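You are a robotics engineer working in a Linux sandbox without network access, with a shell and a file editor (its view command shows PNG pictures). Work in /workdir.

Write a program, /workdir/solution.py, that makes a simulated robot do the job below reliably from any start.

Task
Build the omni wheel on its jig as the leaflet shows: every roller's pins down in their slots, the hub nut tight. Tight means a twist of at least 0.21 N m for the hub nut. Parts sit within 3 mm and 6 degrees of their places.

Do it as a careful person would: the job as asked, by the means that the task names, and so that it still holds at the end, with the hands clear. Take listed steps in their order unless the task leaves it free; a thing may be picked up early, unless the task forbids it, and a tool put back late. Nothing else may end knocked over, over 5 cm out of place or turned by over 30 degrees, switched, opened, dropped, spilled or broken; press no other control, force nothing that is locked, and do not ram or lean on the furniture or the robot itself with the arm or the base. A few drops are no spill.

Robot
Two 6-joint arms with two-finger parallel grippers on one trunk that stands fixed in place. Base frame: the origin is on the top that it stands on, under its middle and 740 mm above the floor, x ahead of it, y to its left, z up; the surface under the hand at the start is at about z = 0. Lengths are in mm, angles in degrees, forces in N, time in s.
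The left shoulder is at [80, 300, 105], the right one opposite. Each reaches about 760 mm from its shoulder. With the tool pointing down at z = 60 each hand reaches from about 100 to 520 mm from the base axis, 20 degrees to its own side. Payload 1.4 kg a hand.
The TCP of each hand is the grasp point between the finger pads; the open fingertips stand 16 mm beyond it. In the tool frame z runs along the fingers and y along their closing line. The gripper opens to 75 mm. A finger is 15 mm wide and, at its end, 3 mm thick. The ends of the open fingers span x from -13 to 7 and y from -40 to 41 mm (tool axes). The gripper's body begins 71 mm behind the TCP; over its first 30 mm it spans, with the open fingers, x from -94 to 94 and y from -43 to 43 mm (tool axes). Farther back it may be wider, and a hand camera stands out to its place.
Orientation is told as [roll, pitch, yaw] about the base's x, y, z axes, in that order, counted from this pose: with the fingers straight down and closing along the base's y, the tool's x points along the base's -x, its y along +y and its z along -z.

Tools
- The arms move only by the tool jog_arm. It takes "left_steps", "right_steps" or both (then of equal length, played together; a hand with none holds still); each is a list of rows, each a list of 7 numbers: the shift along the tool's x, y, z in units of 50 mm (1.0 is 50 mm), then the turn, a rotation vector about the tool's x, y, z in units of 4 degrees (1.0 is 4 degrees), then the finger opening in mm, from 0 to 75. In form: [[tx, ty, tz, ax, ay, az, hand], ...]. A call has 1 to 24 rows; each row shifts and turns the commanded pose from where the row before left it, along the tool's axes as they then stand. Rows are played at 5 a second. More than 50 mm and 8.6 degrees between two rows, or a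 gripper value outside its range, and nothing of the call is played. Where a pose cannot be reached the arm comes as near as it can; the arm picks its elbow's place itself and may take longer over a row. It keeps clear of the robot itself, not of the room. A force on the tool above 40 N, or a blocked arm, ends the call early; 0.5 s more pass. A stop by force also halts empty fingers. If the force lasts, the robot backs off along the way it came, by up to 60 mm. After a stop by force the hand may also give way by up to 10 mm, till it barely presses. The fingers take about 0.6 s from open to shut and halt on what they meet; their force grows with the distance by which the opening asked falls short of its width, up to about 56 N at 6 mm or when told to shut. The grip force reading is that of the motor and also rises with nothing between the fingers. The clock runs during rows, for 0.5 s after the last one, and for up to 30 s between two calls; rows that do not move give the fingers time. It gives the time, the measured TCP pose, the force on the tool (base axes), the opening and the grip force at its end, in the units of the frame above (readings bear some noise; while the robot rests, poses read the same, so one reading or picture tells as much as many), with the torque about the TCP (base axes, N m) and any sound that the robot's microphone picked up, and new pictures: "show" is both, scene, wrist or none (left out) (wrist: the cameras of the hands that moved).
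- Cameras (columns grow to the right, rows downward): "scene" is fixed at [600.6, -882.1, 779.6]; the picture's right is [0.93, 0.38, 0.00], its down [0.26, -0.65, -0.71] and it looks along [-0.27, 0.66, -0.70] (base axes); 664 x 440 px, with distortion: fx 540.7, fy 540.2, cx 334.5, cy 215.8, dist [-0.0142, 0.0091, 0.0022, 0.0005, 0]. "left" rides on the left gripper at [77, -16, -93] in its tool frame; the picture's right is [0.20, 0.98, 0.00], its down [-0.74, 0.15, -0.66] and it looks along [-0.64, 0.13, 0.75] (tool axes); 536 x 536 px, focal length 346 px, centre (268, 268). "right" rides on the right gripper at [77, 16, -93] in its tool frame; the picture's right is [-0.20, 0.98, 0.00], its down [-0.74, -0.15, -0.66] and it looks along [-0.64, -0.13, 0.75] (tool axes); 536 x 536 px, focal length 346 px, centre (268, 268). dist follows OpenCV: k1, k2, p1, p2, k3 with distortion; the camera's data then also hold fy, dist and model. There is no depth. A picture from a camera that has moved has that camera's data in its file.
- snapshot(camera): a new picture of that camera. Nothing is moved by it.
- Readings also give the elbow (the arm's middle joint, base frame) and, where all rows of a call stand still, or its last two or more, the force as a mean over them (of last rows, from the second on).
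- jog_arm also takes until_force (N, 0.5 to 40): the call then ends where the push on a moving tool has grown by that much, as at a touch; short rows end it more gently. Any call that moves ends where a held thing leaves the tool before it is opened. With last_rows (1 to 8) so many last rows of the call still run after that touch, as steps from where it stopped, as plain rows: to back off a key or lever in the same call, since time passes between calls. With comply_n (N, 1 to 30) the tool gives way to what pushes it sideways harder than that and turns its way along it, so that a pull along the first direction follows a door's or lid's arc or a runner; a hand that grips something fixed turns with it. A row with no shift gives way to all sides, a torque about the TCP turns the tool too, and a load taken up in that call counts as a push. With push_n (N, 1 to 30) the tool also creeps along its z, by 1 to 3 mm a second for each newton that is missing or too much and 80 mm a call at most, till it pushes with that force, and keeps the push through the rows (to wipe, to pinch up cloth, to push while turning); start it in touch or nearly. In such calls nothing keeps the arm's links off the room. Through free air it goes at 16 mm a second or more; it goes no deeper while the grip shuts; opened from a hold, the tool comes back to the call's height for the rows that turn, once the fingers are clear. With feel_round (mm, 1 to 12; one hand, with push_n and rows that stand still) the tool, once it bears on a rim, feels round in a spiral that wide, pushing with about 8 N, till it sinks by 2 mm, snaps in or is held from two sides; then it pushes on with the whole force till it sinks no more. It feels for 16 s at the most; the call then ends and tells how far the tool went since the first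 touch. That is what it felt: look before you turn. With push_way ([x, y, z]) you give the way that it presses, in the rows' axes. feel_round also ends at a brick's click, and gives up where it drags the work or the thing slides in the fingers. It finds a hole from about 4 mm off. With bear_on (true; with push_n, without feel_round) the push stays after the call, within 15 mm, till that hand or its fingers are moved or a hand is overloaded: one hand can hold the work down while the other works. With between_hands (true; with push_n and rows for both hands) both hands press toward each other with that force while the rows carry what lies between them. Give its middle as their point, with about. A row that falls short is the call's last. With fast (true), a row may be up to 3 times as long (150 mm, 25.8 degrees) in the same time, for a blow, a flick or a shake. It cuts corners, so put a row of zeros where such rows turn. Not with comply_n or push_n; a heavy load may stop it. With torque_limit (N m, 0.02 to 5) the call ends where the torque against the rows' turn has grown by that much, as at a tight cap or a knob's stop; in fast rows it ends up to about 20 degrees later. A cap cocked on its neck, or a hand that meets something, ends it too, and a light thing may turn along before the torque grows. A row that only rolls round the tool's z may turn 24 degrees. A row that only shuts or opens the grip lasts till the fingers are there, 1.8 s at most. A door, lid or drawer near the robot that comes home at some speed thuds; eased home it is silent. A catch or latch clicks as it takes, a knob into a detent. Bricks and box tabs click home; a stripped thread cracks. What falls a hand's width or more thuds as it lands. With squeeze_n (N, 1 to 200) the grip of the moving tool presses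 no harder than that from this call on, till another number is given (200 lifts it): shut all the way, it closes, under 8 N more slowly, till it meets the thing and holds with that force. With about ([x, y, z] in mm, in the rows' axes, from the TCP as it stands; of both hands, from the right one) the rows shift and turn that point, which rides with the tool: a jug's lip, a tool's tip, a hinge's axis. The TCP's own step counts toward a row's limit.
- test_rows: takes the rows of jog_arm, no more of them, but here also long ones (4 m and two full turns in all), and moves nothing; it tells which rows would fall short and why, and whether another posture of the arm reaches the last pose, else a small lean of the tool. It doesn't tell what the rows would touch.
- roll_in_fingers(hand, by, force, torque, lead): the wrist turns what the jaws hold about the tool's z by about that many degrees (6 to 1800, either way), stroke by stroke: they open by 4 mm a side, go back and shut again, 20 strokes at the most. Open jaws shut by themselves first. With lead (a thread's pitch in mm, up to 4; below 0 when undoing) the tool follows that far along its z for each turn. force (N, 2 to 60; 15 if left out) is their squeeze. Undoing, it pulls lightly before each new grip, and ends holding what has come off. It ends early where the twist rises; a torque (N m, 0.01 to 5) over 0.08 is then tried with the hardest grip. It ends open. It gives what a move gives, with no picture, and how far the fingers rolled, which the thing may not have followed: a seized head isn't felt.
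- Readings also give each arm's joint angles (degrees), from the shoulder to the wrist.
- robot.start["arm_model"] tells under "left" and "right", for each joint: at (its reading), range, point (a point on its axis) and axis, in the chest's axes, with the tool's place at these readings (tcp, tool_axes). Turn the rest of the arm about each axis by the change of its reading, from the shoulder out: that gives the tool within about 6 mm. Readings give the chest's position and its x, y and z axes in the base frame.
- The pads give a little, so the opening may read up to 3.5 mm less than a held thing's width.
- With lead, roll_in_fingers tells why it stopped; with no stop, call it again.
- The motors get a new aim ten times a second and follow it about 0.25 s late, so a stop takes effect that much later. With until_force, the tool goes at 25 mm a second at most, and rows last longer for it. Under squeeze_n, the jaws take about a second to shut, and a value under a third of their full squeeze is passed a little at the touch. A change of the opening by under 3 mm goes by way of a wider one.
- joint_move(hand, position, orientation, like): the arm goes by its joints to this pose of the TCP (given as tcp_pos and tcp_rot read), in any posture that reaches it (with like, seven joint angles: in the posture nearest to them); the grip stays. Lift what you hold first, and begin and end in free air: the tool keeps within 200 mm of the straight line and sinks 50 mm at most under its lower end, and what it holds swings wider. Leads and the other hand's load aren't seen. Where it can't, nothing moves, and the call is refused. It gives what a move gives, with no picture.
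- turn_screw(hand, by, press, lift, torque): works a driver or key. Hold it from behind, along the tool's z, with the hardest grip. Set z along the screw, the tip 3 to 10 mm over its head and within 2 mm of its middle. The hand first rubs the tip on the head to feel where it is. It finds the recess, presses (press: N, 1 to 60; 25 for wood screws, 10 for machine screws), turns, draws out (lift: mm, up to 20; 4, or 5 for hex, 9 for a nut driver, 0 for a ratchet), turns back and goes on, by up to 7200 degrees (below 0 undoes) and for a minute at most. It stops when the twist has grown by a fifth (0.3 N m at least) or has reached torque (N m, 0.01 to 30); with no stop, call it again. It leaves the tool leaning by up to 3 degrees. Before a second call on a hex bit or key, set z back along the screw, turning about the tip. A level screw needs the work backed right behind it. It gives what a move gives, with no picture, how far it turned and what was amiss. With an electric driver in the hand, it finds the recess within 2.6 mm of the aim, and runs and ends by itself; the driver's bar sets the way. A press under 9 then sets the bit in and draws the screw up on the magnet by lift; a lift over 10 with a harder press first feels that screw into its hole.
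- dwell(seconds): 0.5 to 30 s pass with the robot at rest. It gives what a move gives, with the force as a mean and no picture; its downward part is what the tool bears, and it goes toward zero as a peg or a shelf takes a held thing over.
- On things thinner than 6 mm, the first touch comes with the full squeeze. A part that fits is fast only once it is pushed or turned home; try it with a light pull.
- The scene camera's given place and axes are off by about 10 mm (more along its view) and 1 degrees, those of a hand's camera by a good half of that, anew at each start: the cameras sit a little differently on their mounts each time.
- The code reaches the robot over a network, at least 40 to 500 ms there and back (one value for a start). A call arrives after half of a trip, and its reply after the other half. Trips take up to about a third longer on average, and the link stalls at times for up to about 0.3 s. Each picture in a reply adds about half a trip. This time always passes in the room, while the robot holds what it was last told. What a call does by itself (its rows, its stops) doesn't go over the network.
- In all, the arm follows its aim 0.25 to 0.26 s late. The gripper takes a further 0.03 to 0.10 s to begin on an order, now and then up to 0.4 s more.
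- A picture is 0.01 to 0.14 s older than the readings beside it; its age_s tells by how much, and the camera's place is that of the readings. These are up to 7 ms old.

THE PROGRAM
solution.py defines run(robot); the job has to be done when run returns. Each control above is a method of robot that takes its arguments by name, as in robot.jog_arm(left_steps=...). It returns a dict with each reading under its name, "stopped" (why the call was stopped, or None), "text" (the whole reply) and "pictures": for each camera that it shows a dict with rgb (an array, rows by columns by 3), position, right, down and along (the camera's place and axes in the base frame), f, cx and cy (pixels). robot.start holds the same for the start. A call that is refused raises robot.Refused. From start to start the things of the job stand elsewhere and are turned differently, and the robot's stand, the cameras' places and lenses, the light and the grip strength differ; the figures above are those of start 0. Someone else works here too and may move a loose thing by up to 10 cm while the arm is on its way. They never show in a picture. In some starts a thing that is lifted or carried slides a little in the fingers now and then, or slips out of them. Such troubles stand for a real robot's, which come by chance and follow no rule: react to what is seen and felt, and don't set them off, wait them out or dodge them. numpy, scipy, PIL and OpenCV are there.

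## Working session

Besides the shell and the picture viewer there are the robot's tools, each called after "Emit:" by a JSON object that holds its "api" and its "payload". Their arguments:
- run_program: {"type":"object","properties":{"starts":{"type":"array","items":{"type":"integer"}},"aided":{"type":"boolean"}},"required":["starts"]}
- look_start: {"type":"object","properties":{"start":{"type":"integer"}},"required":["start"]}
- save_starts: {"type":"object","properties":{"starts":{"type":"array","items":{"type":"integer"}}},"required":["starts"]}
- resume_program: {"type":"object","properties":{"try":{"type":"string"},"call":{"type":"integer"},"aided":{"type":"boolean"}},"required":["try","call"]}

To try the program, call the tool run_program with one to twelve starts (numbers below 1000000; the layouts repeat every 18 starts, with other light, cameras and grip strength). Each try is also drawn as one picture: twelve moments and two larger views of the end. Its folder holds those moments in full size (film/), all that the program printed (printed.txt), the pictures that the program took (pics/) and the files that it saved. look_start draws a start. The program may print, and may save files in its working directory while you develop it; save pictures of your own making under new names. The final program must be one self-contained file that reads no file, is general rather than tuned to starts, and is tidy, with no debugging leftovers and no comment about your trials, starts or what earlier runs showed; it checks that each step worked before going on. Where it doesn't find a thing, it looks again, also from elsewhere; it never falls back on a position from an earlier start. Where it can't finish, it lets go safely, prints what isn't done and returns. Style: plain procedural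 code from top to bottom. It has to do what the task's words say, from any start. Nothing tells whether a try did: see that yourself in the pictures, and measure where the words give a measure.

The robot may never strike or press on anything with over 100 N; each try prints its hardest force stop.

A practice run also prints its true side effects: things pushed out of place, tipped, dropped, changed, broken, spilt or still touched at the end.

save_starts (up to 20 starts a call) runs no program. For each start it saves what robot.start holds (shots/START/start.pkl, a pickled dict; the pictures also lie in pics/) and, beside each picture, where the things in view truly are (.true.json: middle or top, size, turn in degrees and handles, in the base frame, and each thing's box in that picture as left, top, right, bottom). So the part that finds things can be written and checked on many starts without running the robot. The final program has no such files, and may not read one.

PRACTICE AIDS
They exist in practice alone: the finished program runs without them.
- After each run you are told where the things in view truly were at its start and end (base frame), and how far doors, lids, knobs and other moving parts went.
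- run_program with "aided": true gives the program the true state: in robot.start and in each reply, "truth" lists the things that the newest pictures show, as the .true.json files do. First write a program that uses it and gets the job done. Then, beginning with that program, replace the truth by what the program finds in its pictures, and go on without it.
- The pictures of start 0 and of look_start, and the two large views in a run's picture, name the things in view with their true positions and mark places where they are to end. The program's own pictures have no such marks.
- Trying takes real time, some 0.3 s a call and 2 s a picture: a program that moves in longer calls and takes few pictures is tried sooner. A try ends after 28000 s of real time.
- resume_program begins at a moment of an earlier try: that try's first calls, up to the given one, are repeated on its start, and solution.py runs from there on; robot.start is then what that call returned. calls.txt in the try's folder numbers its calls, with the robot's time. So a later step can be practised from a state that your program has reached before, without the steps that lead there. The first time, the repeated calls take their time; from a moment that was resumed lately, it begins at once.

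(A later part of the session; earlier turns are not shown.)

```bash
cd /workdir; cat src/a_base.py src/b_space.py
```

```text
"""Builds the omni wheel: five rollers, middle plate, five rollers, cover plate, hub nut.

Lengths are in mm and angles in degrees. A pose is a 4x4 matrix, a posture six joint angles.
"""
import cv2
import numpy as np
from scipy.optimize import least_squares, linear_sum_assignment
from scipy.sparse.csgraph import dijkstra
from scipy.spatial.transform import Rotation

ARM = {}      # for each hand: posture, motor aims, calibration, what it holds
WORLD = {}    # where the things were last seen


# ---------------------------------------------------------------- poses

def turn(axis, degrees):
    """Rotation about x, y or z (0, 1, 2)."""
    angle = np.radians(degrees)
    pose = np.zeros(np.shape(angle) + (4, 4)) + np.eye(4)
    i, j = (axis + 1) % 3, (axis + 2) % 3
    pose[..., i, i] = pose[..., j, j] = np.cos(angle)
    pose[..., j, i] = np.sin(angle)
    pose[..., i, j] = -np.sin(angle)
    return pose


def shift(x, y, z):
    pose = np.zeros(np.broadcast(x, y, z).shape + (4, 4)) + np.eye(4)
    pose[..., 0, 3], pose[..., 1, 3], pose[..., 2, 3] = x, y, z
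    return pose


def inverse(pose):
    return np.linalg.inv(pose)


def carry(pose, points):
    """The points of a frame, seen from outside of it."""
    return points @ np.swapaxes(pose[..., :3, :3], -1, -2) + pose[..., None, :3, 3]


def to_step(pose):
    """A pose as shift and rotation vector."""
    return np.r_[pose[:3, 3], Rotation.from_matrix(pose[:3, :3]).as_rotvec(degrees=True)]


def from_step(step):
    pose = shift(*step[:3])
    pose[:3, :3] = Rotation.from_rotvec(step[3:], degrees=True).as_matrix()
    return pose


def heading(pose):
    return np.degrees(np.arctan2(pose[1, 0], pose[0, 0]))


def level(pose, z):
    """The pose laid flat at this height."""
    return shift(pose[0, 3], pose[1, 3], z) @ turn(2, heading(pose))


def lean(pose):
    return np.degrees(np.arccos(np.clip(pose[..., 2, 2], -1, 1)))


def apart(a, b):
    """Level distance between two poses."""
    return np.linalg.norm((a - b)[..., :2, 3], axis=-1)


def grid(*values):
    """All combinations of the values, as flat arrays."""
    return [a.ravel().astype(float) for a in np.meshgrid(*values, indexing='ij')]


def unit(vectors):
    return vectors / np.maximum(np.linalg.norm(vectors, axis=-1, keepdims=True), 1e-9)


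def ring(radius, count):
    angle = np.arange(count) * 2 * np.pi / count
    return radius * np.c_[np.cos(angle), np.sin(angle)]


def at_height(points, z):
    return np.c_[points, np.full(len(points), float(z))]


# ---------------------------------------------------------------- the parts

ROLLER_CIRCLE = 48.8      # from the shaft to a roller's axis
RIM = 58.6                # outer radius of the spoke plates
JIG_TOP = 41.0
HUB_FACE = 55.0           # top of the hub's spokes above the bench
MIDDLE_FACE = 22.9        # top of the middle plate's spokes above its underside
COVER_TOP = 19.6
SHAFT_STEP = 95.0         # where the plain shaft ends and the thread begins
SHAFT_TOP = 116.0
THREAD_START = 7.0        # the nut slides down the shaft to this height above the cover
NUT_RADIUS, NUT_HEIGHT = 15.0, 15.0
BARREL, BARREL_END, BARREL_HALF = 11.0, 8.65, 16.5
PIN_DEPTH = 4.0           # a seated roller's axis below the face with the slots
IN_HOLDER = 16.0          # a roller's axis above the bench in its holder

NAMES = {'roller': 'roller', 'middle': 'middle plate', 'cover': 'cover plate', 'nut': 'nut'}
PLACES = {'hub': np.eye(4), 'middle': shift(0, 0, HUB_FACE) @ turn(2, 36),
          'cover': shift(0, 0, HUB_FACE + MIDDLE_FACE) @ turn(2, 36), 'nut': shift(0, 0, HUB_FACE + MIDDLE_FACE + COVER_TOP)}


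def star(slots):
    """Outline of five spokes with their heads. The gaps for the rollers lie at 0, 72, ... degrees."""
    spoke = turn(2, 36)[:2, :2]
    half = [spoke @ [15.5, -3.85], spoke @ [47.9, -3.85], [41, 17.3]]
    if slots:
        half += [[45.9, 17.3], [45.9, 22.9], [51.7, 22.9], [51.7, 17.3]]
    half = np.array(half + [RIM * turn(2, a)[:2, 0] for a in (17.2, 26.6)])
    mirror = spoke @ np.diag([1, -1]) @ spoke.T
    one = np.vstack([[16, 0], half, RIM * spoke[:, 0], half[::-1] @ mirror])
    return np.vstack([one @ turn(2, 72 * k)[:2, :2].T for k in range(5)])


# Each shape is a stack of prisms: outline, from z, to z, and the edges that show
# (b: bottom, t: top, u: upright corners, s: the sides of a round one, h: rim of a hole).
SHAPES = {
    'hub': [(star(False), 41.15, 49.5, 'b'), (star(True), 49.5, HUB_FACE, 'tu'),
            (ring(6, 24), HUB_FACE, SHAFT_STEP, 's'), (ring(4, 24), SHAFT_STEP, SHAFT_TOP, '')],
    'middle': [(star(False) @ turn(2, 36)[:2, :2].T, 0, 8.5, 'btu'), (star(False), 8.5, 17.4, 'b'),
               (star(True), 17.4, MIDDLE_FACE, 'tu'), (ring(13, 48), MIDDLE_FACE, 31.3, 'ts'),
               (ring(6.28, 24), 31.3, 31.3, 'h')],
    'cover': [(star(False), 0, 8.3, 'btu'), (ring(17.4, 48), 8.3, COVER_TOP, 'ts'),
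              (ring(6.27, 24), COVER_TOP, COVER_TOP, 'h')],
    'nut': [(ring(14.9, 48), 4.0, 14.2, 'bts'), (ring(14.1, 48), 14.2, NUT_HEIGHT, 't')],
}


# ---------------------------------------------------------------- the arms

HANDS = ('left', 'right')
OTHER = {'left': 'right', 'right': 'left'}
BASE = {'left': (60, 300), 'right': (60, -300)}
LIMITS = {'left': np.array([[-173, -88, 20, -88, -88, -118], [148, 118, 175, 88, 88, 118]]),
          'right': np.array([[-148, -88, 20, -88, -88, -118], [173, 118, 175, 88, 88, 118]])}
DOWN = turn(1, 180)       # fingers down, closing along y
FINGERTIP = 16.0


def links(hand, posture):
    """Frames of the upper arm, the forearm, the wrist and the tool."""
    q = np.moveaxis(np.asarray(posture, float), -1, 0)
    upper = shift(*BASE[hand], 105) @ turn(2, q[0]) @ shift(20, 0, 0) @ turn(1, q[1])
    fore = upper @ shift(0, 0, 264) @ turn(1, q[2])
    wrist = fore @ shift(-60, 0, 245) @ turn(1, q[3])
    return upper, fore, wrist, wrist @ shift(0, 0, 74) @ turn(0, q[4]) @ turn(2, q[5]) @ shift(44, 0, 166.3)


def tool_at(hand, posture):
    return links(hand, posture)[3]


def posture_for(hand, pose):
    """Joint angles, elbow up, that bring the tool to this pose; NaN where it is too far."""
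    centre = (pose @ np.array([-44, 0, -166.3, 1]))[..., :3] - [*BASE[hand], 105]
    swing = np.arctan2(centre[..., 1], centre[..., 0])
    rest = turn(2, -np.degrees(swing)) @ pose
    pitch = np.arctan2(rest[..., 0, 2], rest[..., 2, 2]) % (2 * np.pi)
    out = np.hypot(centre[..., 0], centre[..., 1]) - 20 - 74 * np.sin(pitch)
    up = centre[..., 2] - 74 * np.cos(pitch)
    fore = np.hypot(60, 245)
    with np.errstate(invalid='ignore'):
        bend = np.arccos((out ** 2 + up ** 2 - 264 ** 2 - fore ** 2) / (2 * 264 * fore))
    shoulder = np.arctan2(out, up) - np.arctan2(fore * np.sin(bend), 264 + fore * np.cos(bend))
    elbow = bend + np.arctan2(60, 245)
    return np.degrees(np.stack([swing, shoulder, elbow, pitch - shoulder - elbow,
                                -np.arcsin(np.clip(rest[..., 1, 2], -1, 1)),
                                np.arctan2(rest[..., 1, 0], rest[..., 1, 1])], -1))


def slack(hand, posture):
    """Degrees left till a joint's limit, or till the camera or the wrist comes too near the arm's own shoulder."""
    motors = posture - ARM[hand]['offset']
    to_limits = np.minimum(motors - LIMITS[hand][0], LIMITS[hand][1] - motors)
    out = carry(tool_at(hand, motors), np.array([[82, 0, -99], [-44, 0, -166.0]]))[..., :2] - BASE[hand]
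    to_shoulder = (np.linalg.norm(out, axis=-1) - [88, 60]) / 3
    return np.nan_to_num(np.minimum(to_limits.min(-1), to_shoulder.min(-1)), nan=-99)


def posture_now(hand):
    return ARM[hand]['motors'] + ARM[hand]['offset']


def tool_now(hand):
    return tool_at(hand, posture_now(hand))


def azimuth(hand, point):
    return np.degrees(np.arctan2(point[1] - BASE[hand][1], point[0] - BASE[hand][0]))


# ---------------------------------------------------------------- what is in the way

def solid(pose, half, is_round=False, pad=0.0):
    """A box, or a cylinder along z, with these half sizes and a padding."""
    return pose, np.array(half, float), is_round, pad


def post(pose, radius, z0, z1):
    return solid(pose @ shift(0, 0, (z0 + z1) / 2), (radius, radius, (z1 - z0) / 2), True)


def roller_solid(pose):
    return solid(pose @ turn(1, 90), (BARREL - 0.5, BARREL - 0.5, BARREL_HALF + 2), True)


def star_solids(pose, z0, z1):
    out = []
    for angle in range(36, 360, 72):
        spoke = pose @ turn(2, angle) @ shift(0, 0, (z0 + z1) / 2)
        out.append(solid(spoke @ shift(25, 0, 0), (25, 4, (z1 - z0) / 2)))
        out.append(solid(spoke @ shift(51, 0, 0), (7, 15, (z1 - z0) / 2)))
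    return out


def loose_solids(kind, pose):
    if kind == 'roller':
        return [roller_solid(pose)]
    if kind == 'nut':
        return [post(pose, NUT_RADIUS, 0, NUT_HEIGHT)]
    if kind == 'middle':
        return [post(pose, RIM, 0, MIDDLE_FACE), post(pose, 13, 0, 31.3)]
    return [post(pose, RIM, 0, 8.3), post(pose, 17.4, 0, COVER_TOP)]


def wheel_solids():
    wheel, stage = WORLD['wheel'], WORLD['stage']
    out = [post(wheel, 68, 0, 8), post(wheel, 27, 0, 41), post(wheel, 6, 0, SHAFT_STEP), post(wheel, 4, 0, SHAFT_TOP)]
    face = wheel @ shift(0, 0, HUB_FACE)
    if stage == 'hub':
        out += star_solids(face, -14, 0) + [post(face, 16, -14, 0)]
    else:
        out += [post(face, RIM + 1, -14, 8.5), post(face, 13, 0, 31.3)]
        out += star_solids(face @ turn(2, 36), 8.5, MIDDLE_FACE)
    if stage == 'cover':
        out += loose_solids('cover', face @ shift(0, 0, MIDDLE_FACE))
    return out + [roller_solid(wheel @ seat(layer, k)) for layer, k in WORLD['seated']]


def seat(layer, k):
    """Place of a roller on the wheel: x along its axis, y towards the shaft."""
    z = HUB_FACE - PIN_DEPTH + layer * MIDDLE_FACE
    return turn(2, 72 * k + 36 * layer) @ shift(ROLLER_CIRCLE, 0, z) @ turn(2, 90)


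def room_solids():
    """The camera mast, the arms' feet, the leaflet and the wall behind it."""
    out = [post(shift(8, 0, 0), 47, 0, 45), post(shift(10, 0, 0), 32, 0, 110),
           post(shift(13, 0, 98) @ turn(1, -18.9), 20, 0, 500), solid(shift(-115, 0, 630), (60, 75, 75))]
    for hand in HANDS:
        out += [post(shift(*BASE[hand], 0), 48, 0, 100), solid(shift(*BASE[hand], 8), (38, 102, 10))]
    leaflet = WORLD['leaflet']
    if leaflet is not None:
        out += [solid(leaflet @ turn(0, -27) @ shift(0, 30, 150), (210, 30, 150), pad=7),
                solid(leaflet @ shift(0, 150, 130), (210, 45, 135), pad=7),
                solid(leaflet @ shift(0, 360, 400), (1500, 200, 600))]
    return out


def arm_solids(hand, posture):
    centres, radii = arm_spheres(hand, posture)
    balls = [solid(shift(*c), (0, 0, 0), pad=r + 10) for c, r in zip(centres, radii) if r > 15]
    return balls + [solid(tool_at(hand, posture) @ shift(-42, 0, -42), (54, 60, 60), pad=10)]


def standing_solids(but=None):
    """All that stands on the bench, but for one loose thing."""
    out = room_solids() + (wheel_solids() if WORLD['wheel'] is not None else [])
    for cradle in WORLD['cradles']:
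        out.append(solid(cradle @ shift(0, 0, 1.5), (26, 24, 1.5)))
        out += [solid(cradle @ shift(x, 0, 7), (2.5, 24, 7)) for x in (-20, 20)]
    for thing in WORLD['loose']:
        if thing is not but:
            out += loose_solids(thing['kind'], thing['pose'])
    return out


def obstacles(hand):
    """All that this hand has to keep clear of."""
    return standing_solids() + arm_solids(OTHER[hand], posture_now(OTHER[hand]))


def arm_spheres(hand, posture):
    """Centres and radii of spheres that cover the arm and the gripper's body."""
    rim = [(x, y, -76, 6) for x in (-90, -65, -40, -15, 5) for y in (-40, 0, 40)]
    side = 16 if hand == 'right' else -16
    local = ([(0, 0, z, 38) for z in (90, 130, 170, 210)],
             [(0, 0, 0, 50)] + [(-55, 0, z, 42) for z in (30, 80, 135, 190, 245)],
             [(0, 0, 60, 45), (-70, 0, 65, 42)],
             rim + [(-44, 0, -125, 42), (-80, 0, -100, 22), (-44, 28, -98, 20), (-44, -28, -98, 20),
                    (0, 0, -98, 20), (40, side / 2, -98, 12), (82, side, -99, 21)])
    centres = [carry(frame, np.array(part, float)[:, :3]) for frame, part in zip(links(hand, posture), local)]
    return np.concatenate(centres, -2), np.array([s[3] for part in local for s in part], float)


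def finger_points(opening):
    """Points on the two fingers, in the tool's frame."""
    z, across, outer, side = grid([16, 11, 5, -3, -12, -25, -40, -56], [0, 0.3, 0.65, 1], [0, 1], [-1, 1])
    thick = np.interp(z, [-57, -12, 16], [26, 7.5, 2.7]) * (1 - 0.6 * across)
    far = -5.5 - 0.89 * np.maximum(14 - z, 0)
    return np.c_[7 + across * (far - 7), side * (opening / 2 + outer * thick), z]


def load_points(hand):
    """Points on what the hand holds, in the tool's frame."""
    held = ARM[hand]['held']
    if held is None:
        return np.zeros((0, 3))
    if held['kind'] == 'roller':
        points = np.vstack([at_height(ring(10, 6), z) for z in (-20, 0, 20)])[:, ::-1]
    elif held['kind'] == 'nut':
        points = at_height(ring(NUT_RADIUS, 8), 0)
    else:
        points = np.vstack([at_height(ring(r, n), 0) for r, n in ((RIM, 24), (40, 16), (20, 8))])
    return carry(held['pose'], points)


def distances(centres, radii, solids):
    """For each set of spheres its distance from the bench and from each solid, up to 60 mm."""
    out = np.full((len(centres), len(solids) + 1), 60.0)
    out[:, 0] = np.minimum((centres[..., 2] - radii).min(1), 60)
    low, high = (centres - radii[:, None]).min(1), (centres + radii[:, None]).max(1)
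    for j, (pose, half, is_round, pad) in enumerate(solids):
        size = np.abs(pose[:3, :3]) @ half + pad + 30
        near = ((low < pose[:3, 3] + size) & (high > pose[:3, 3] - size)).all(1)
        if near.any():
            local = np.abs((centres[near] - pose[:3, 3]) @ pose[:3, :3])
            if is_round:
                local[..., 0], local[..., 1] = np.hypot(local[..., 0], local[..., 1]), 0
            beyond = local - half
            signed = np.linalg.norm(np.maximum(beyond, 0), axis=-1) + np.minimum(beyond.max(-1), 0)
            out[near, j + 1] = np.minimum((signed - radii).min(1) - pad, 60)
    return out


def gaps(hand, postures, opening, solids, loaded=False):
    """Distances of the arm, and of the fingers with their load, from the bench and each solid."""
    points = np.vstack([finger_points(opening), load_points(hand)]) if loaded else finger_points(opening)
    fingers = distances(carry(tool_at(hand, postures), points), np.zeros(len(points)), solids)
    return distances(*arm_spheres(hand, postures), solids), fingers


def way_is_free(hand, corners, opening, solids, margin):
    """Whether a path keeps the margin; at its ends it may be as close as it has to be."""
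    path = np.vstack([np.linspace(a, b, int(np.abs(b - a).max() / 2.5) + 2) for a, b in zip(corners, corners[1:])])
    room = slack(hand, path)
    if room.min() < min(room[0], room[-1], 2) - 1:
        return False
    gap = np.hstack(gaps(hand, path, opening, solids, loaded=True))
    gone = np.r_[0, np.cumsum(np.linalg.norm(np.diff(tool_at(hand, path)[:, :3, 3], axis=0), axis=1))][:, None]
    needed = np.minimum(gap[0] + np.clip(0.2 * gone - 3, -1.5, 99), gap[-1] + np.clip(0.2 * (gone[-1] - gone) - 3, -1.5, 99))
    margins = np.full(gap.shape[1], margin)
    margins[[0, len(solids) + 1]] += 25     # loose things may lie on the bench unseen
    return (gap >= np.minimum(needed, margins)).all()


def raised(hand, posture, height):
    """The posture with the shoulder drawn back until the tool is this high."""
    ladder = posture - np.outer(np.arange(0, 50, 1.5), [0, 1, 0, 0, 0, 0])
    return ladder[np.argmax(np.minimum(tool_at(hand, ladder)[:, 2, 3], height))]


def effort(change):
    """How long a change of posture takes, in degrees of the joint that matters most."""
    return (np.abs(change) * [1, 1.3, 1, 1, 1, 0.6]).max(-1)


def search_way(hand, goal, opening, solids):
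    """Corners of a free path that leads through postures strewn about, or None."""
    ends = [posture_now(hand), goal]
    strewn = np.random.uniform([-140, -55, 45, 20, -25, -100], [140, 35, 140, 85, 25, 100], (900, 6))
    near = [raised(hand, end, height) for end in ends for height in (110, 160, 220)]
    near += [posture_for(hand, tool_at(hand, end) @ shift(0, 0, -back)) for end in ends for back in (40, 80)]
    strewn = np.vstack([near, strewn, np.repeat(near, 12, 0) + np.random.normal(0, 12, (12 * len(near), 6))])
    strewn = strewn[slack(hand, strewn) > 3]
    room = np.hstack(gaps(hand, strewn, opening, solids, loaded=True))
    nodes = np.vstack([ends, strewn[(room.min(1) > 20) & (room[:, [0, len(solids) + 1]].min(1) > 45)]])
    lengths, free = effort(nodes[:, None] - nodes), set()
    lengths = np.where(lengths < 70, lengths + lengths ** 2 / 100 + 5, 0)
    for _ in range(250):
        onward, way = dijkstra(lengths, indices=1, return_predecessors=True)[1], [0]
        while onward[way[-1]] >= 0:
            way.append(onward[way[-1]])
        for a, b in set(zip(way, way[1:])) - free:
            if not way_is_free(hand, nodes[[a, b]], opening, solids, 14):
                lengths[a, b] = lengths[b, a] = 0
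            else:
                free.add((a, b))
        if set(zip(way, way[1:])) <= free:
            return list(nodes[way[1:]]) or None
    return None


def find_way(hand, goal, opening):
    """Corners of a free path from the present posture to the goal, or None."""
    start, solids = posture_now(hand), obstacles(hand)
    ways = [[start, goal]]
    for height in (110, 160, 200, 250):
        a, b = raised(hand, start, height), raised(hand, goal, height)
        ways += [[start, a, b, goal], [start, a, goal], [start, b, goal]]
    a, b = raised(hand, start, 190), raised(hand, goal, 190)
    for shoulder, elbow, wrist in ((-20, 115, 70), (-35, 125, 75), (-20, 90, 60), (-10, 60, 60), (-45, 100, 70)):
        for roll in (goal[5], start[5], 0, 90, -90):
            folded = [np.array([q[0], shoulder, elbow, wrist, 0, roll]) for q in (start, goal)]
            ways += [[start, a, *folded, b, goal], [start, *folded, b, goal], [start, a, *folded, goal]]
    ways.sort(key=lambda way: effort(np.diff(way, axis=0)).sum())
    for margin in (24, 14):
        for way in ways:
            if way_is_free(hand, way, opening, solids, margin):
                return way[1:]
    return search_way(hand, goal, opening, solids)
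```

```bash
cd /workdir; cat src/f_plan.py
```

```text
# ---------------------------------------------------------------- choosing grips

WIDTH = {'roller': 2 * BARREL, 'middle': 26.0, 'cover': 34.8, 'nut': 2 * NUT_RADIUS}
SQUEEZE = {'roller': 30, 'middle': 35, 'cover': 30, 'nut': 25}
STROKE_OPENING, PINCH_OPENING = 42, 50
AWKWARD = 14              # a cost above which a thing had better be set down on the way and taken anew


def holds(kind):
    """Ways to hold a thing: its poses in the tool's frame, and a cost for each."""
    if kind == 'roller':
        slant, shallow = grid(np.arange(-10, 46, 5), (0, 1))
        return shift(-1, 0, 10 + 3 * shallow) @ DOWN @ turn(1, slant), np.abs(slant) / 5 + 8 * shallow
    slant, spin = grid(np.arange(0, 56, 5), np.arange(0, 72, 12) if kind != 'nut' else [0])
    floor = {'middle': MIDDLE_FACE + 1, 'cover': 10.3, 'nut': 3.5}[kind]
    x = 1 + slant / 15
    height = floor + (7 - x) * np.sin(np.radians(slant)) + 5 * np.cos(np.radians(slant))
    return shift(x, 0, 11) @ DOWN @ turn(1, slant) @ shift(0, 0, -height) @ turn(2, spin), slant / 5


def spins(kind):
    """The turns that leave a thing as it is, and a cost for each."""
    if kind == 'roller':
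        yaw, roll = grid((0, 180), np.arange(-36, 37, 4))
        return turn(2, yaw) @ turn(0, roll), np.abs(roll) / 6
    yaw = np.arange(0, 360, 12.0 if kind == 'nut' else 72.0)
    return turn(2, yaw), np.zeros(len(yaw))


def grip_costs(hand, kind, place, held, rise, opening, but=None):
    """For each hold and each turn of a thing at a place: the tool's pose and how awkward it is.

    The hand has to get there, to rise from there and to draw back along its fingers.
    """
    turns, turn_cost = spins(kind)
    tools = place @ turns[None] @ inverse(held)[:, None]
    stations = posture_for(hand, np.array([tools, shift(0, 0, rise) @ tools, tools @ shift(0, 0, -28)]))
    room = slack(hand, stations).min(0)
    ok = room > 2.5
    cost = np.full(room.shape, np.inf)
    if ok.any():
        body, fingers = (gap.min(1) for gap in gaps(hand, stations[0][ok], opening, standing_solids(but)))
        cost[ok] = (2.5 * np.maximum(4 - fingers, 0) ** 2 + 0.1 * np.maximum(16 - body, 0) ** 2 + 0.3 * np.maximum(7 - room[ok], 0) ** 2
                    + np.abs(stations[0][ok, 4]) / 15 + np.where((fingers < 0.3) | (body < 3), np.inf, 0))
    return tools, cost + turn_cost


def take_costs(hand, thing, but=None):
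    kind = thing['kind']
    held, hold_cost = holds(kind)
    tools, cost = grip_costs(hand, kind, resting(thing), held, put_rise(kind, thing['pose']), WIDTH[kind] + 8, but or thing)
    return tools, cost + hold_cost[:, None]


def in_holder(pose):
    return any(apart(cradle, pose) < 10 for cradle in WORLD['cradles'])


def resting(thing):
    """A loose thing's pose with the errors of tilt and height taken out, if it lies flat."""
    pose = thing['pose']
    if thing['kind'] != 'roller':
        return level(pose, 0) if lean(pose) < 7 and abs(pose[2, 3]) < 12 else pose
    if not on_wheel(pose):
        return level(pose, IN_HOLDER if in_holder(pose) else BARREL)
    return upright(pose, np.array([0, 0, 1.0]))


def upright(pose, up):
    """A roller's pose turned about its axis so that its z is as near this direction as can be."""
    out = pose.copy()
    out[:3, 1] = unit(np.cross(up, pose[:3, 0]))
    out[:3, 2] = np.cross(pose[:3, 0], out[:3, 1])
    return out


def put_rise(kind, place):
    """How far straight above a place a thing is free to be carried."""
    return SHAFT_TOP + 6 - place[2, 3] if kind != 'roller' and on_wheel(place) else 22


def put_costs(hand, kind, place, held, but=None):
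    """As grip_costs, for laying a thing down. A plate held at a slant would hide the wheel from the camera."""
    tools, cost = grip_costs(hand, kind, place, held, put_rise(kind, place), WIDTH[kind] + 6, but)
    blind = kind in ('middle', 'cover') and on_wheel(place)
    return tools, cost + 25 * blind * (lean(held) < 167)[:, None]


def transfer_costs(things, places, but=None):
    """How awkward it is to bring each thing to each place, with each hand and hold."""
    kind = things[0]['kind']
    held = holds(kind)[0]
    costs = np.full((len(things), len(places), len(HANDS), len(held)), np.inf)
    for side, hand in enumerate(HANDS):
        takes = np.array([take_costs(hand, thing)[1].min(1) + 8 * thing['failed'] for thing in things])
        if np.isfinite(takes).any():
            puts = np.array([put_costs(hand, kind, place, held, but)[1].min(1) for place in places])
            costs[:, :, side] = takes[:, None] + puts + ARM[hand]['parked'] + 2 * (not ARM[hand]['calibrated'])
    return costs


def bare_spots(kind):
    """Places where the fixed camera shows bare bench, with room to set down a thing of this kind."""
    view, radius = WORLD['scene'], RIM if kind in ('middle', 'cover') else 25
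    points = at_height(np.stack(grid(np.arange(40, 561, 45), np.arange(-640, 641, 45)), 1), 0)
    reach = np.min([np.linalg.norm(points[:, :2] - BASE[hand], axis=1) for hand in HANDS], 0)
    room = distances(points[:, None] + [0, 0, 10], np.array([radius]), standing_solids())[:, 1:].min(1)
    spots = []
    for point in points[(reach > 170) & (reach < 470) & (room > 22)]:
        patch = at_height(np.vstack([ring(radius + 25, 16), ring(radius / 2, 6)]) + point[:2], 0)
        if (in_sight(view, patch) * sample(view['bench'], project(view, patch))[0]).min() > 0.4:
            spots.append(shift(*point))
    spots = sorted(spots, key=lambda spot: apart(spot, WORLD['wheel']))[:36]
    if kind == 'roller':
        return [spot @ shift(0, 0, BARREL) @ turn(2, yaw) for spot in spots[:24] for yaw in (0, 60, 120)]
    return spots


def hooks(hand, thing):
    """Poses of the tool that get hold of a thing too far to take, their headings, and a cost for each.

    A plate is pinched by the head of a spoke; behind anything else go the shut fingertips.
    """
    kind, pose = thing['kind'], resting(thing)
    if kind in ('middle', 'cover'):
        yaw, skew, slant = grid(np.arange(0, 360, 72), (-14, -7, 0, 7, 14), np.arange(24, 56, 2))
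        head = pose @ turn(2, yaw) @ shift(-55.5, 0, 13 if kind == 'middle' else 2) @ turn(2, skew)
        tools = head @ shift(3, 0, 0) @ turn(1, -slant) @ DOWN @ shift(-7, 0, -FINGERTIP)
        return tools, heading(pose) + yaw + skew, slant + np.abs(skew) / 3
    yaw, roll, slant, beyond = grid(np.arange(-30, 31, 10), (-85, 85), np.arange(39, 64, 3), np.arange(20, 33, 4))
    ahead = shift(*pose[:2, 3], 0) @ turn(2, azimuth(hand, pose[:3, 3]) + yaw)
    tools = ahead @ shift(beyond, 0, 8) @ turn(1, -slant) @ DOWN @ turn(2, roll) @ shift(4, 0, -FINGERTIP)
    return tools, azimuth(hand, pose[:3, 3]) + yaw, slant - 2 * beyond + np.abs(yaw) / 5


def plan_pull(thing, short):
    """The hand, the tool's pose and the shift that draw a far thing nearer, or None. The arm may fall so far short."""
    solids, plans, is_plate = standing_solids(thing), [], thing['kind'] in ('middle', 'cover')
    for hand in HANDS:
        tools, headings, cost = hooks(hand, thing)
        reached = shift(*-short * turn(2, headings)[:, :3, 0].T) @ tools
        for aside, length in zip(*grid(np.array([0, -12, 12]) * (1 + is_plate), (100, 70))):
            pulls, afterwards = shift(*-length * turn(2, headings + aside)[:, :3, 0].T), {}
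            stations = posture_for(hand, np.array([reached, pulls @ tools, shift(0, 0, 14 * (not is_plate)) @ reached]))
            for k in np.flatnonzero(slack(hand, stations).min(0) > 3):
                track = at_height(thing['pose'][:2, 3] + np.outer((0.5, 1), pulls[k, :2, 3]), 8)
                clear = distances(track[None], np.full(2, RIM if is_plate else 22), solids)[0, 1:].min()
                body, fingers = gaps(hand, stations[:2, k], PINCH_OPENING * is_plate, solids)
                room = min(body[:, 0].min(), body[:, 1:].min(), fingers[:, 1:].min(), clear)
                if room > 0:
                    if headings[k] not in afterwards:
                        afterwards[headings[k]] = min(take_costs(hand, dict(thing, pose=pulls[k] @ thing['pose']), thing)[1].min(), 40)
                    total = cost[k] + abs(aside) / 3 + afterwards[headings[k]] + 0.1 * max(18 - room, 0) ** 2
                    plans.append((total, hand, tools[k], pulls[k]))
    log('pulls', len(plans), min([p[0] for p in plans] + [999]))  #DBG
    return min(plans, key=lambda plan: plan[0])[1:] if plans else None


def plan_strokes(nut):
    """The hand and the hold that turn the nut best, the yaw at which a stroke begins and how far it goes."""
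    held, hold_cost = holds('nut')
    plans = []
    for hand in HANDS:
        costs = grip_costs(hand, 'nut', WORLD['wheel'] @ PLACES['nut'], held, THREAD_START + 4, STROKE_OPENING, nut)[1]
        for hold, extra, cost in zip(held, hold_cost, costs):
            easy, step = np.tile(cost[::-1] < 12, 2), 360 / len(cost)
            runs = [np.argmin(np.r_[easy[k:k + len(cost)], False]) for k in range(len(cost))]
            span = min(step * (max(runs) - 1), 192)
            first = 360 - step * (np.argmax(runs) + 1 + (max(runs) - 1 - span / step) // 2)
            plans.append((span - 8 * extra + 30 * (hand == WORLD['seen by']), hand, hold, first, span))
    return max(plans, key=lambda plan: plan[0])[1:]
```

```bash
cd /workdir; cat src/g_job.py
```

```text
# ---------------------------------------------------------------- taking and putting

def see_loose(view, thing):
    """Measures a loose thing that the hand has come to. Tells whether it is about where it was."""
    before = thing['pose']
    if thing['kind'] == 'roller':
        pose, share = fit_roller(view, before, [8, 8, 6, 0.1, 6 if on_wheel(before) else 0.3, 10], (20, 12, 8, 5, 3))
        sketch(view, pose, roller_outline(view), f'r{share:.2f}')  #DBG
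        pose = pose if share > 0.7 else None
    else:
        pose = fit_shape(view, thing['kind'], before)
    if pose is None:
        thing['sure'] = False
        scan(view, (thing['kind'],))
        return False
    if thing['kind'] == 'roller' and in_holder(before):
        moved = shift(*(pose - before)[:2, 3], 0)
        WORLD['cradles'] = [moved @ cradle if in_row(before, cradle) else cradle for cradle in WORLD['cradles']]
        for other in WORLD['loose']:
            if other['kind'] == 'roller' and in_row(before, other['pose']):
                other['pose'] = moved @ other['pose']
    thing['pose'] = pose
    return apart(pose, before) < 16 and abs(heading(inverse(before) @ pose)) < 12


def holding(hand):
    return ARM[hand]['held'] is not None and ARM[hand]['opening'] > min(WIDTH[ARM[hand]['held']['kind']] - 7, 15)


def see_held(view, bare=True):
    """Measures how the hand holds its load. Tells whether it could."""
    held = ARM[view['hand']]['held']
    guess = view['tool'] @ held['pose']
    if held['kind'] == 'roller':
        pose, share = fit_roller(view, guess, [2, 1, 2, 0.1, 2, 2], (), bare)
        if share < 0.85:
            fits = [fit_roller(view, guess @ turn(1, pitch), [4, 1.5, 4, 0.1, 6, 2], (14, 9, 5, 3), bare) for pitch in (0, 15, -15)]
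            pose, share = max([(pose, share + 0.05)] + fits, key=lambda f: f[1])
        sketch(view, pose, roller_outline(view, bare), f'held {share:.2f}')  #DBG
        pose = upright(pose, -view['tool'][:3, 2]) if share > 0.6 else None
    else:
        pose = fit_shape(view, held['kind'], guess)
    if pose is not None:
        held['pose'] = inverse(view['tool']) @ pose
    return pose is not None


def settle_on(robot, hand, target, point, tolerance, rounds=3):
    """Trims the posture, by the readings, until a frame on the tool is at the target."""
    for _ in range(rounds):
        miss = to_step(inverse(target) @ tool_now(hand) @ point)
        if np.hypot(*miss[:2]) < tolerance and abs(miss[2]) < 1.6 * tolerance and abs(miss[5]) < 2 * tolerance:
            return
        glide(robot, hand, [solve(hand, target, point, SHOULDER_AND_WRIST if abs(miss[2]) > tolerance else WRIST)])


def let_go(robot, hand, loose=True):
    """Opens the fingers and draws back along them. What they held is then to be looked for there."""
    held = ARM[hand]['held']
    if loose:
        pose = level(tool_now(hand) @ held['pose'], BARREL * (held['kind'] == 'roller'))
        WORLD['loose'].append({'kind': held['kind'], 'pose': pose, 'sure': False, 'failed': 0})
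    set_grip(robot, hand, max(WIDTH[held['kind']], ARM[hand]['opening']) + 7, 3)
    ARM[hand]['held'] = None
    move(robot, hand, tool_now(hand) @ shift(0, 0, -28))


def approach(robot, hand, thing, tool, opening, back, over):
    """Brings the tool near a pose at a thing: so far back along the fingers and so far over it.

    Gives that pose as the thing is seen from there, or None.
    """
    grip = inverse(resting(thing)) @ tool
    hovers = posture_for(hand, shift(0, 0, over) @ tool @ shift(0, 0, -np.arange(44 - over // 2, 20, -4)))
    thing['failed'] += 1
    if not travel(robot, hand, hovers[np.argmax(slack(hand, hovers) > 2)], opening):
        return None
    for nearer in (True, False):
        if not see_loose(look(robot, hand), thing):
            log('take: not where it was')  #DBG
            return None
        goal = (thing['pose'] if lean(thing['pose']) > 7 else level(thing['pose'], thing['pose'][2, 3])) @ grip
        log('take', thing['kind'], to_step(inverse(goal) @ tool_now(hand)), 'at', thing['pose'][:3, 3], thing['pose'][2, :3])  #DBG
        if nearer:
            move(robot, hand, shift(0, 0, over) @ goal @ shift(0, 0, -back))
    return goal


def close_in(robot, hand, goal):
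    """Brings the fingertips the last bit of the way."""
    pinch = shift(*(goal @ [0, 0, 11, 1])[:3])
    if np.linalg.norm((goal - tool_now(hand))[:3, 3]) > 12:
        move(robot, hand, goal)
    settle_on(robot, hand, pinch, inverse(goal) @ pinch, 0.9, 4)
    log('take settled', to_step(inverse(pinch) @ tool_now(hand) @ inverse(goal) @ pinch), posture_now(hand))  #DBG


def take(robot, hand, thing, hold):
    """Picks a thing up. Tells whether the hand now holds it."""
    kind, arm = thing['kind'], ARM[hand]
    held = holds(kind)[0][hold]
    tools, cost = (a[hold] for a in take_costs(hand, thing))
    if not np.isfinite(cost.min()):
        return False
    spare, back, over = (8, 20, 0) if kind == 'roller' else (16, 0, 8)
    goal = approach(robot, hand, thing, tools[cost.argmin()], WIDTH[kind] + spare, back, over)
    if goal is None:
        return False
    close_in(robot, hand, goal)
    set_grip(robot, hand, 0, squeeze_n=SQUEEZE[kind])
    WORLD['loose'] = [t for t in WORLD['loose'] if t is not thing]
    arm['held'], goal = {'kind': kind, 'pose': held}, tool_now(hand)
    if holding(hand):
        move(robot, hand, shift(0, 0, put_rise(kind, thing['pose'])) @ goal)
    if holding(hand) and see_held(look(robot, hand)):
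        log('held', arm['opening'], to_step(inverse(held) @ arm['held']['pose']))  #DBG
        arm['held']['from'] = goal @ arm['held']['pose']
        return True
    log('take: not held', arm['opening'])  #DBG
    if holding(hand):
        move(robot, hand, goal, touch=True)
    let_go(robot, hand)
    return False


def draw_nearer(robot, thing):
    """Slides a thing that is too far to take towards an arm. Seen from afar, it may seem farther than it is."""
    plan = plan_pull(thing, 0) or plan_pull(thing, 12) or plan_pull(thing, 24)
    if plan is None:
        raise RuntimeError(f"the {NAMES[thing['kind']]} is out of reach")
    (hand, tool, pull), pinched = plan, thing['kind'] in ('middle', 'cover')
    prepare(robot, hand)
    goal = approach(robot, hand, thing, tool, PINCH_OPENING if pinched else 1, 20, 0 if pinched else 14)
    if goal is None:
        return
    if pinched:
        close_in(robot, hand, goal)
        set_grip(robot, hand, 0, squeeze_n=20)
        goal = tool_now(hand)
    else:
        move(robot, hand, shift(0, 0, 14) @ goal)
        goal = shift(0, 0, -3) @ goal
        move(robot, hand, goal, touch=True)
    look(robot, hand)  #DBG
    glide(robot, hand, along(hand, shift(*np.outer(pull[:3, 3], np.linspace(0.1, 1, 16))) @ goal), touch=True)
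    look(robot, hand)  #DBG
    log('pulled', to_step(inverse(pull @ goal) @ tool_now(hand)), ARM[hand]['opening'], ARM[hand]['force'])  #DBG
    if pinched:
        set_grip(robot, hand, PINCH_OPENING, 3)
    move(robot, hand, shift(0, 0, 30) @ tool_now(hand))
    thing.update(pose=pull @ thing['pose'], sure=False, failed=0)


def carry_over(robot, hand, place):
    """Carries the load to above a place. Gives the turn with which it will go there, or None."""
    held = ARM[hand]['held']
    tools, cost = (a[0] for a in put_costs(hand, held['kind'], place, held['pose'][None]))
    for k in np.argsort(cost)[:3]:
        above = shift(0, 0, put_rise(held['kind'], place)) @ tools[k]
        if np.isfinite(cost[k]) and holding(hand) and travel(robot, hand, posture_for(hand, above)) and holding(hand):
            return spins(held['kind'])[0][k]
    return None


def set_down(robot, hand, places):
    """Lays the load at the first of these places that the hand can bring it to, or else back where it was taken."""
    held = ARM[hand]['held']
    for place in places:
        spin = carry_over(robot, hand, place)
        if spin is not None:
            place = place @ spin
            break
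    else:
        place = held['from']
        above = posture_for(hand, shift(0, 0, put_rise(held['kind'], place)) @ place @ inverse(held['pose']))
        if holding(hand) and not (slack(hand, above) > 0 and travel(robot, hand, above)) and holding(hand):
            raise RuntimeError(f"the {NAMES[held['kind']]} cannot be laid down")
    if holding(hand):
        settle_on(robot, hand, shift(0, 0, put_rise(held['kind'], place)) @ place, held['pose'], 1)
        see_held(look(robot, hand))
        move(robot, hand, shift(0, 0, -2) @ place @ inverse(held['pose']), shake=TREMOR, touch=True)
        look(robot, hand)  #DBG
    let_go(robot, hand)
    look(robot, hand)  #DBG


def put_aside(robot, hand):
    """Lays a load that could not be mounted on the bench, or a roller back in its holder, to be taken anew."""
    held, places = ARM[hand]['held'], []
    log('PUT ASIDE', holding(hand))  #DBG
    if holding(hand):
        move(robot, hand, shift(0, 0, max(put_rise(held['kind'], tool_now(hand) @ held['pose']), 10)) @ tool_now(hand))
    if holding(hand) and not (held['kind'] == 'roller' and in_holder(held['from'])):
        places = sorted(bare_spots(held['kind']), key=lambda place: put_costs(hand, held['kind'], place, held['pose'][None])[1].min())
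    set_down(robot, hand, places[:6])


def fetch(robot, kind, slots, later=()):
    """Takes a thing that suits one of the slots, leaving those that the later slots need.

    Gives the hand and the slot's index, or None if it has to be tried again.
    """
    things = find_loose(robot, kind)
    things = [thing for thing in things if on_wheel(thing['pose'])] or things
    costs = transfer_costs(things, [WORLD['wheel'] @ slot for slot in [*slots, *later]], things[0] if len(things) == 1 else None)
    best = costs.min((2, 3))
    due = np.arange(best.shape[1]) < len(slots)
    pairs = zip(*linear_sum_assignment(np.minimum(best, 200) * (1 + 0.1 * due) - 1000 * due))
    row, index = min((pair for pair in pairs if pair[1] < len(slots)), key=lambda pair: best[pair])
    thing, costs, spots = things[row], costs[row, index] - 8 * things[row]['failed'], None
    log('PLAN', kind, costs.min(), thing['pose'][:3, 3], index)  #DBG
    easiest = min(take_costs(hand, thing)[1].min() for hand in HANDS)
    far = min(np.linalg.norm(thing['pose'][:2, 3] - BASE[hand]) for hand in HANDS) > 580
    if far and easiest > 2 * AWKWARD and not in_holder(thing['pose']):
        return draw_nearer(robot, thing)
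    if costs.min() > AWKWARD * (4 if kind == 'roller' else 1):     # on the bare bench a roller may roll away
        survey(robot, ())
        places = bare_spots(kind)
        if places:
            first = transfer_costs([dict(thing, failed=0)], places, thing)[0]
            second = transfer_costs([dict(thing, pose=place, failed=0) for place in places], [WORLD['wheel'] @ slots[index]], thing)[:, 0]
            total = first.min((1, 2)) + second.min((1, 2))
            log('RELAY', total.min(), places[total.argmin()][:3, 3])  #DBG
            if total.min() < costs.min() - 4:
                costs, spots = first[total.argmin()], [places[k] for k in np.argsort(total)[:6]]
    if not np.isfinite(costs.min()):
        log('NOPLAN')  #DBG
        for other in WORLD['loose']:
            if apart(other['pose'], thing['pose']) < 110:
                other.update(sure=False, failed=0)
        WORLD['cradles'] = [cradle for cradle in WORLD['cradles'] if not 10 < apart(cradle, thing['pose']) < 110]
        return None
    side, hold = np.unravel_index(costs.argmin(), costs.shape)
    hand = HANDS[side]
    prepare(robot, hand)
    if not take(robot, hand, thing, hold):
        return None
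    if spots is not None:
        return set_down(robot, hand, spots)
    return hand, index


# ---------------------------------------------------------------- mounting

NUDGES = np.array([[0, 0], [0.7, 0], [-0.7, 0], [0, 0.7], [0, -0.7], [1.3, 0], [-1.3, 0]])


def measure(robot, hand, slot, bare=True):
    """Looks at the load and the wheel. Gives the load's target, its frame on the tool and how far it is off."""
    view, held = look(robot, hand), ARM[hand]['held']
    see_held(view, bare)
    load = view['tool'] @ held['pose']
    if held['kind'] in ('roller', 'nut') or load[2, 3] > slot[2, 3] + 22:     # lower down a plate hides the wheel
        see_wheel(view, [(held['kind'], load)] * (held['kind'] != 'roller'))
    target = WORLD['last seen'] @ slot
    if held['kind'] == 'roller':
        load = upright(load, target[:3, 2])
    miss = to_step(inverse(target) @ load)
    log('   miss', miss, 'held', to_step(held['pose'])[:3], 'wheel', to_step(WORLD['last seen']), ARM[hand]['force'], ARM[hand]['opening'])  #DBG
    return target, inverse(view['tool']) @ load, miss


def line_up(robot, hand, slot, height, tolerance):
    """Brings the load to this height right above its slot. Gives the last measurement, or None."""
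    for tries_left in range(6, -1, -1):
        if not holding(hand):
            return None
        target, point, miss = measure(robot, hand, slot)
        goal = target @ shift(0, 0, height)
        if WORLD['seen by'] != hand:
            return None
        if not tries_left:
            break
        if abs(miss[2] - height) > 5 or np.hypot(*miss[:2]) > 6 or np.hypot(*miss[3:5]) > 2.5:
            move(robot, hand, goal @ inverse(point))
        elif abs(miss[2] - height) > 2:
            glide(robot, hand, [solve(hand, goal, point, SHOULDER_AND_WRIST)], shake=TREMOR)
        elif np.hypot(*miss[:2]) > tolerance or abs(miss[5]) > 2 * tolerance:
            glide(robot, hand, [solve(hand, goal, point, WRIST)], shake=TREMOR)
        else:
            break
    return (target, point, miss) if np.hypot(*miss[:2]) < 3 else None


def sink(robot, hand, slot, sight, height, limit):
    """Lowers the load to this height. Gives the last measurement, or None if it stays above the limit."""
    for wiggle in (1, 1.5, 2)[:2 if height else 3]:
        target, point, miss = sight
        goal = target @ shift(0, 0, height - wiggle + (height > 0))
        way = straight(hand, goal @ inverse(point), 6) if miss[2] - height > 12 else [solve(hand, goal, point, SHOULDER_AND_WRIST)]
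        glide(robot, hand, way, shake=TREMOR * wiggle, touch=True)
        log('  sink', height, wiggle)  #DBG
        if not holding(hand):
            break
        sight = measure(robot, hand, slot, bare=False)
        if sight[2][2] < (limit if height or wiggle > 1 else 2.2):
            return sight
    return None


def descent(kind, slot):
    """The stages of a load's way down: height and tolerance for lining up, the heights to sink to with their limits, the nudges."""
    if kind == 'roller':
        return [(15.5, 0.5, [(7, 10.5), (0, 4)], shift(NUDGES[:, 0], 0.6 * NUDGES[:, 1], 0))]
    tip, step = SHAFT_TOP - slot[2, 3], SHAFT_STEP - slot[2, 3]
    if kind == 'nut':
        return [(tip + 4, 0.4, [(tip - 4.5, tip - 2), (THREAD_START, THREAD_START + 4)], shift(*0.7 * NUDGES.T, 0))]
    onto_shaft = [(tip - 10, tip - 5)] + [(step - 4, step - 1)] * (kind == 'middle')
    return [(tip + 4, 0.8, onto_shaft, shift(*NUDGES.T, 0)), (11, 0.6, [(0, 2.2)], turn(2, NUDGES[:, 0] + NUDGES[:, 1] / 2))]


def mount(robot, hand, slot):
    """Lowers the load onto its place on the wheel and lets go. What does not go down is laid aside."""
    kind = ARM[hand]['held']['kind']
    spin = carry_over(robot, hand, WORLD['wheel'] @ slot)
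    if spin is None:
        return put_aside(robot, hand)
    slot, WORLD['seen by'] = slot @ turn(2, heading(spin)), None
    for clear, tolerance, heights, nudges in descent(kind, slot):
        for nudge in nudges:
            log(' line up', clear, to_step(nudge))  #DBG
            sight = line_up(robot, hand, slot @ nudge, clear, tolerance)
            for height, limit in heights:
                sight = sight and sink(robot, hand, slot @ nudge if height else slot, sight, height, limit)
            if sight or not holding(hand) or WORLD['seen by'] is None:
                break
        if not sight:
            return put_aside(robot, hand)
    let_go(robot, hand, loose=False)
    return True


def fill_layer(robot, layer):
    """Lays rollers into the five pairs of slots, until a look at the whole wheel shows all of them down."""
    for _ in range(24):
        empty = [k for k in range(5) if (layer, k) not in WORLD['seated']]
        strays = [t for t in WORLD['loose'] if t['kind'] == 'roller' and t['sure'] and on_wheel(t['pose']) and t['pose'][2, 3] > JIG_TOP]
        if not empty and not strays:
            return
        checkpoint(robot, f'roller{layer}{5 - len(empty)}')  #DBG
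        fetched = fetch(robot, 'roller', [seat(layer, k) for k in empty or [0]], [seat(1, k) for k in range(5 - 5 * layer)])
        if fetched and not empty:
            put_aside(robot, fetched[0])
        elif fetched:
            hand, k = fetched[0], empty[fetched[1]]
            view = mount(robot, hand, seat(layer, k)) and look(robot, hand)
            seated = view and see_wheel(view) is not None and roller_is_seated(view, seat(layer, k))
            if seated:
                WORLD['seated'].append((layer, k))
            if not seated or len(empty) == 1:
                check_rollers(robot)
    raise RuntimeError('the rollers do not go down into their slots')


def add_part(robot, kind):
    """Sets a plate or the nut onto the shaft. Tells whether it is in its place."""
    for _ in range(8):
        checkpoint(robot, kind)  #DBG
        fetched = fetch(robot, kind, [PLACES[kind]])
        if fetched:
            mount(robot, fetched[0], PLACES[kind])
            if check_part(robot, fetched[0], kind):
                WORLD['loose'] = [thing for thing in WORLD['loose'] if thing['kind'] != kind]
                return True
            if not any(thing['kind'] == kind and thing['sure'] for thing in WORLD['loose']):
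                break
    return False


# ---------------------------------------------------------------- the nut

TWIST = 0.33              # N m to be read at rest: well over the 0.21 asked for, as the reading bears friction
TWIST = 0.62  #DBG


def nut_height(robot, hand, guess):
    """How far above the cover the nut sits on the shaft, or None."""
    view = look(robot, hand)
    place = PLACES['nut'] @ shift(0, 0, guess)
    wheel = see_wheel(view, [('nut', WORLD['last seen'] @ place)])
    pose = None if wheel is None else fit_shape(view, 'nut', wheel @ place)
    log('nut', true('hub nut'), None if wheel is None else to_step(wheel))  #DBG
    return (inverse(wheel @ PLACES['nut']) @ pose)[2, 3] if is_in_place('nut', pose) else None


def twist(hand, nut):
    """The torque, in N m, with which the hand turns the nut clockwise."""
    lever = (tool_now(hand) - nut)[:3, 3] / 1000
    return (ARM[hand]['torque'] + np.cross(lever, ARM[hand]['force']))[2]


def pull_tight(robot, hand, nut, hold):
    """Turns the gripped nut on in small steps. Gives the greatest twist that was read."""
    most = 0
    for angle in range(4, 41, 4):
        if not glide(robot, hand, along(hand, nut @ shift(0, 0, -1.5) @ turn(2, [-angle]) @ inverse(hold)), touch=True):
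            break
        most = max(most, twist(hand, nut))
        log('  twist', angle, twist(hand, nut), heading(inverse(nut) @ tool_now(hand) @ hold), ARM[hand]['opening'])  #DBG
        if most > TWIST or (angle >= 12 and most < 0.09):
            break
    return most


def tighten_nut(robot):
    """Runs the nut down stroke by stroke and pulls it tight. Gives the twist that was read."""
    checkpoint(robot, 'tighten')  #DBG
    thing = {'kind': 'nut', 'pose': WORLD['wheel'] @ PLACES['nut'] @ shift(0, 0, THREAD_START), 'sure': True, 'failed': 0}
    WORLD['loose'].append(thing)
    hand, hold, first, span = plan_strokes(thing)
    log('strokes', hand, to_step(hold), first, span)  #DBG
    prepare(robot, hand)
    slot, angles = PLACES['nut'] @ turn(2, first), np.linspace(0, span, int(span / 7.5) + 2)
    strokes = along(hand, WORLD['wheel'] @ slot @ turn(2, -angles) @ inverse(hold))
    park(robot, OTHER[hand], sum((arm_solids(hand, posture) for posture in strokes[::4]), []))
    hover = WORLD['wheel'] @ slot @ shift(0, 0, THREAD_START) @ inverse(hold) @ shift(0, 0, -28)
    if span < 24 or not travel(robot, hand, posture_for(hand, hover), STROKE_OPENING):
        raise RuntimeError('there is no room to turn the nut')
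    height, press, drift, snug, unseen = THREAD_START, 1.5, None, False, 0
    for _ in range(int(3600 / span) + 12):
        seen = nut_height(robot, hand, height)
        unseen = unseen + 1 if seen is None else 0
        if unseen > 3:
            break
        if seen is not None:
            press, height = (min(press + 0.5, 4) if seen > height - 0.15 and seen > 2 else 1.5), seen
        wheel = WORLD['last seen']
        nut = level(wheel @ slot, (wheel @ slot)[2, 3] + height)
        if np.linalg.norm((tool_now(hand) @ hold - nut)[:3, 3]) > 6:
            move(robot, hand, nut @ inverse(hold))
        settle_on(robot, hand, nut, hold, 1.2, 2)
        set_grip(robot, hand, 0, squeeze_n=200 if snug else 35)
        log('regrip', to_step(inverse(nut) @ tool_now(hand) @ hold), ARM[hand]['opening'])  #DBG
        ARM[hand]['held'] = {'kind': 'nut', 'pose': hold}
        poses = shift(*np.outer(np.zeros(3) if drift is None else drift, angles / span)) @ nut @ turn(2, -angles) @ inverse(hold)
        gripped = 25 < ARM[hand]['opening'] < 32
        if gripped and snug:
            reached = pull_tight(robot, hand, nut, hold)
            if reached > TWIST and height < 1.5:
                let_go(robot, hand, loose=False)
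                return reached
            if reached > TWIST:     # it binds before it is down: ease it back
                glide(robot, hand, along(hand, nut @ turn(2, [0, 6, 12]) @ inverse(hold)), touch=True)
            snug = reached > 0.12
        elif gripped:
            snug = not glide(robot, hand, along(hand, shift(0, 0, -press) @ poses[1:]), touch=True, torque_limit=0.15)
            log('turned', snug, twist(hand, nut), ARM[hand]['opening'], to_step(inverse(nut) @ tool_now(hand) @ hold))  #DBG
            snug = snug or twist(hand, nut) > 0.15
        set_grip(robot, hand, STROKE_OPENING, 3)
        ARM[hand]['held'] = None
        step = np.abs((poses - tool_now(hand))[:, :3, :3]).sum((1, 2)).argmin()
        if drift is None and step == len(poses) - 1 and nut_height(robot, hand, height) is not None:
            drift = ((WORLD['last seen'] - wheel) @ [0, 0, JIG_TOP, 1])[:3]
        glide(robot, hand, along(hand, poses[max(step - 1, 0)::-1]))
    move(robot, hand, tool_now(hand) @ shift(0, 0, -28))
    raise RuntimeError('the nut does not get tight')


# ---------------------------------------------------------------- the job

def set_up(robot):
    """Reads the start, finds each hand's camera on its mount and the leaflet, and lifts the hands."""
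    start, scene = robot.start, robot.start['pictures']['scene']
    WORLD.update({'leaflet': None, 'wheel': None, 'seen by': None, 'stage': 'hub', 'seated': [], 'loose': [], 'cradles': [],
                  'edges': {}, 'gain': colour_gain(scene), 'scene_fix': np.eye(4), 'camera': np.array(scene['position'], float)})
    for hand in HANDS:
        ARM[hand] = {'offset': np.zeros(6), 'grip': 75.0, 'held': None, 'parked': False, 'calibrated': False}
    note(start)
    for hand in HANDS:
        picture, arm = start['pictures'][hand], ARM[hand]
        arm['gain'] = colour_gain(picture)
        arm['eye'], _ = find_eye(make_view(picture, arm['gain'], camera_pose(picture)), read_pose(start, hand), arm['opening'])
        take_aim(start, hand)
    WORLD['leaflet'] = find_leaflet(scene_view(scene))[1]
    for hand in HANDS:
        glide(robot, hand, [raised(hand, posture_now(hand), 175)])


def add_layer(robot, layer, plate):
    """Five rollers and the plate over them. If the plate does not go down, the rollers are checked again."""
    for _ in range(4):
        fill_layer(robot, layer)
        if add_part(robot, plate):
            WORLD['stage'] = plate
            return
        check_rollers(robot)
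    raise RuntimeError(f'the {NAMES[plate]} does not go down')


def build(robot):
    set_up(robot)
    find_wheel(robot)
    add_layer(robot, 0, 'middle')
    add_layer(robot, 1, 'cover')
    if not any(add_part(robot, 'nut') for _ in range(4)):
        raise RuntimeError('the nut does not go onto the shaft')
    return tighten_nut(robot)


def run(robot):
    try:
        print(f'The wheel is built; the nut took a twist of {build(robot):.2f} N m.')
    except Exception as trouble:
        import traceback; log('TROUBLE', traceback.format_exc())  #DBG
        plates = {'hub': 'both plates', 'middle': 'the cover plate', 'cover': 'no plate'}[WORLD.get('stage', 'hub')]
        print(f"Not finished: {trouble}. Still to mount: {10 - len(WORLD.get('seated', []))} rollers and {plates}; the nut is not tight.")
    for hand in HANDS:
        if ARM[hand]['held'] is not None and any(thing['kind'] == 'nut' and on_wheel(thing['pose']) for thing in WORLD['loose']):
            let_go(robot, hand)
        elif ARM[hand]['held'] is not None:
            put_aside(robot, hand)
        park(robot, hand)
```

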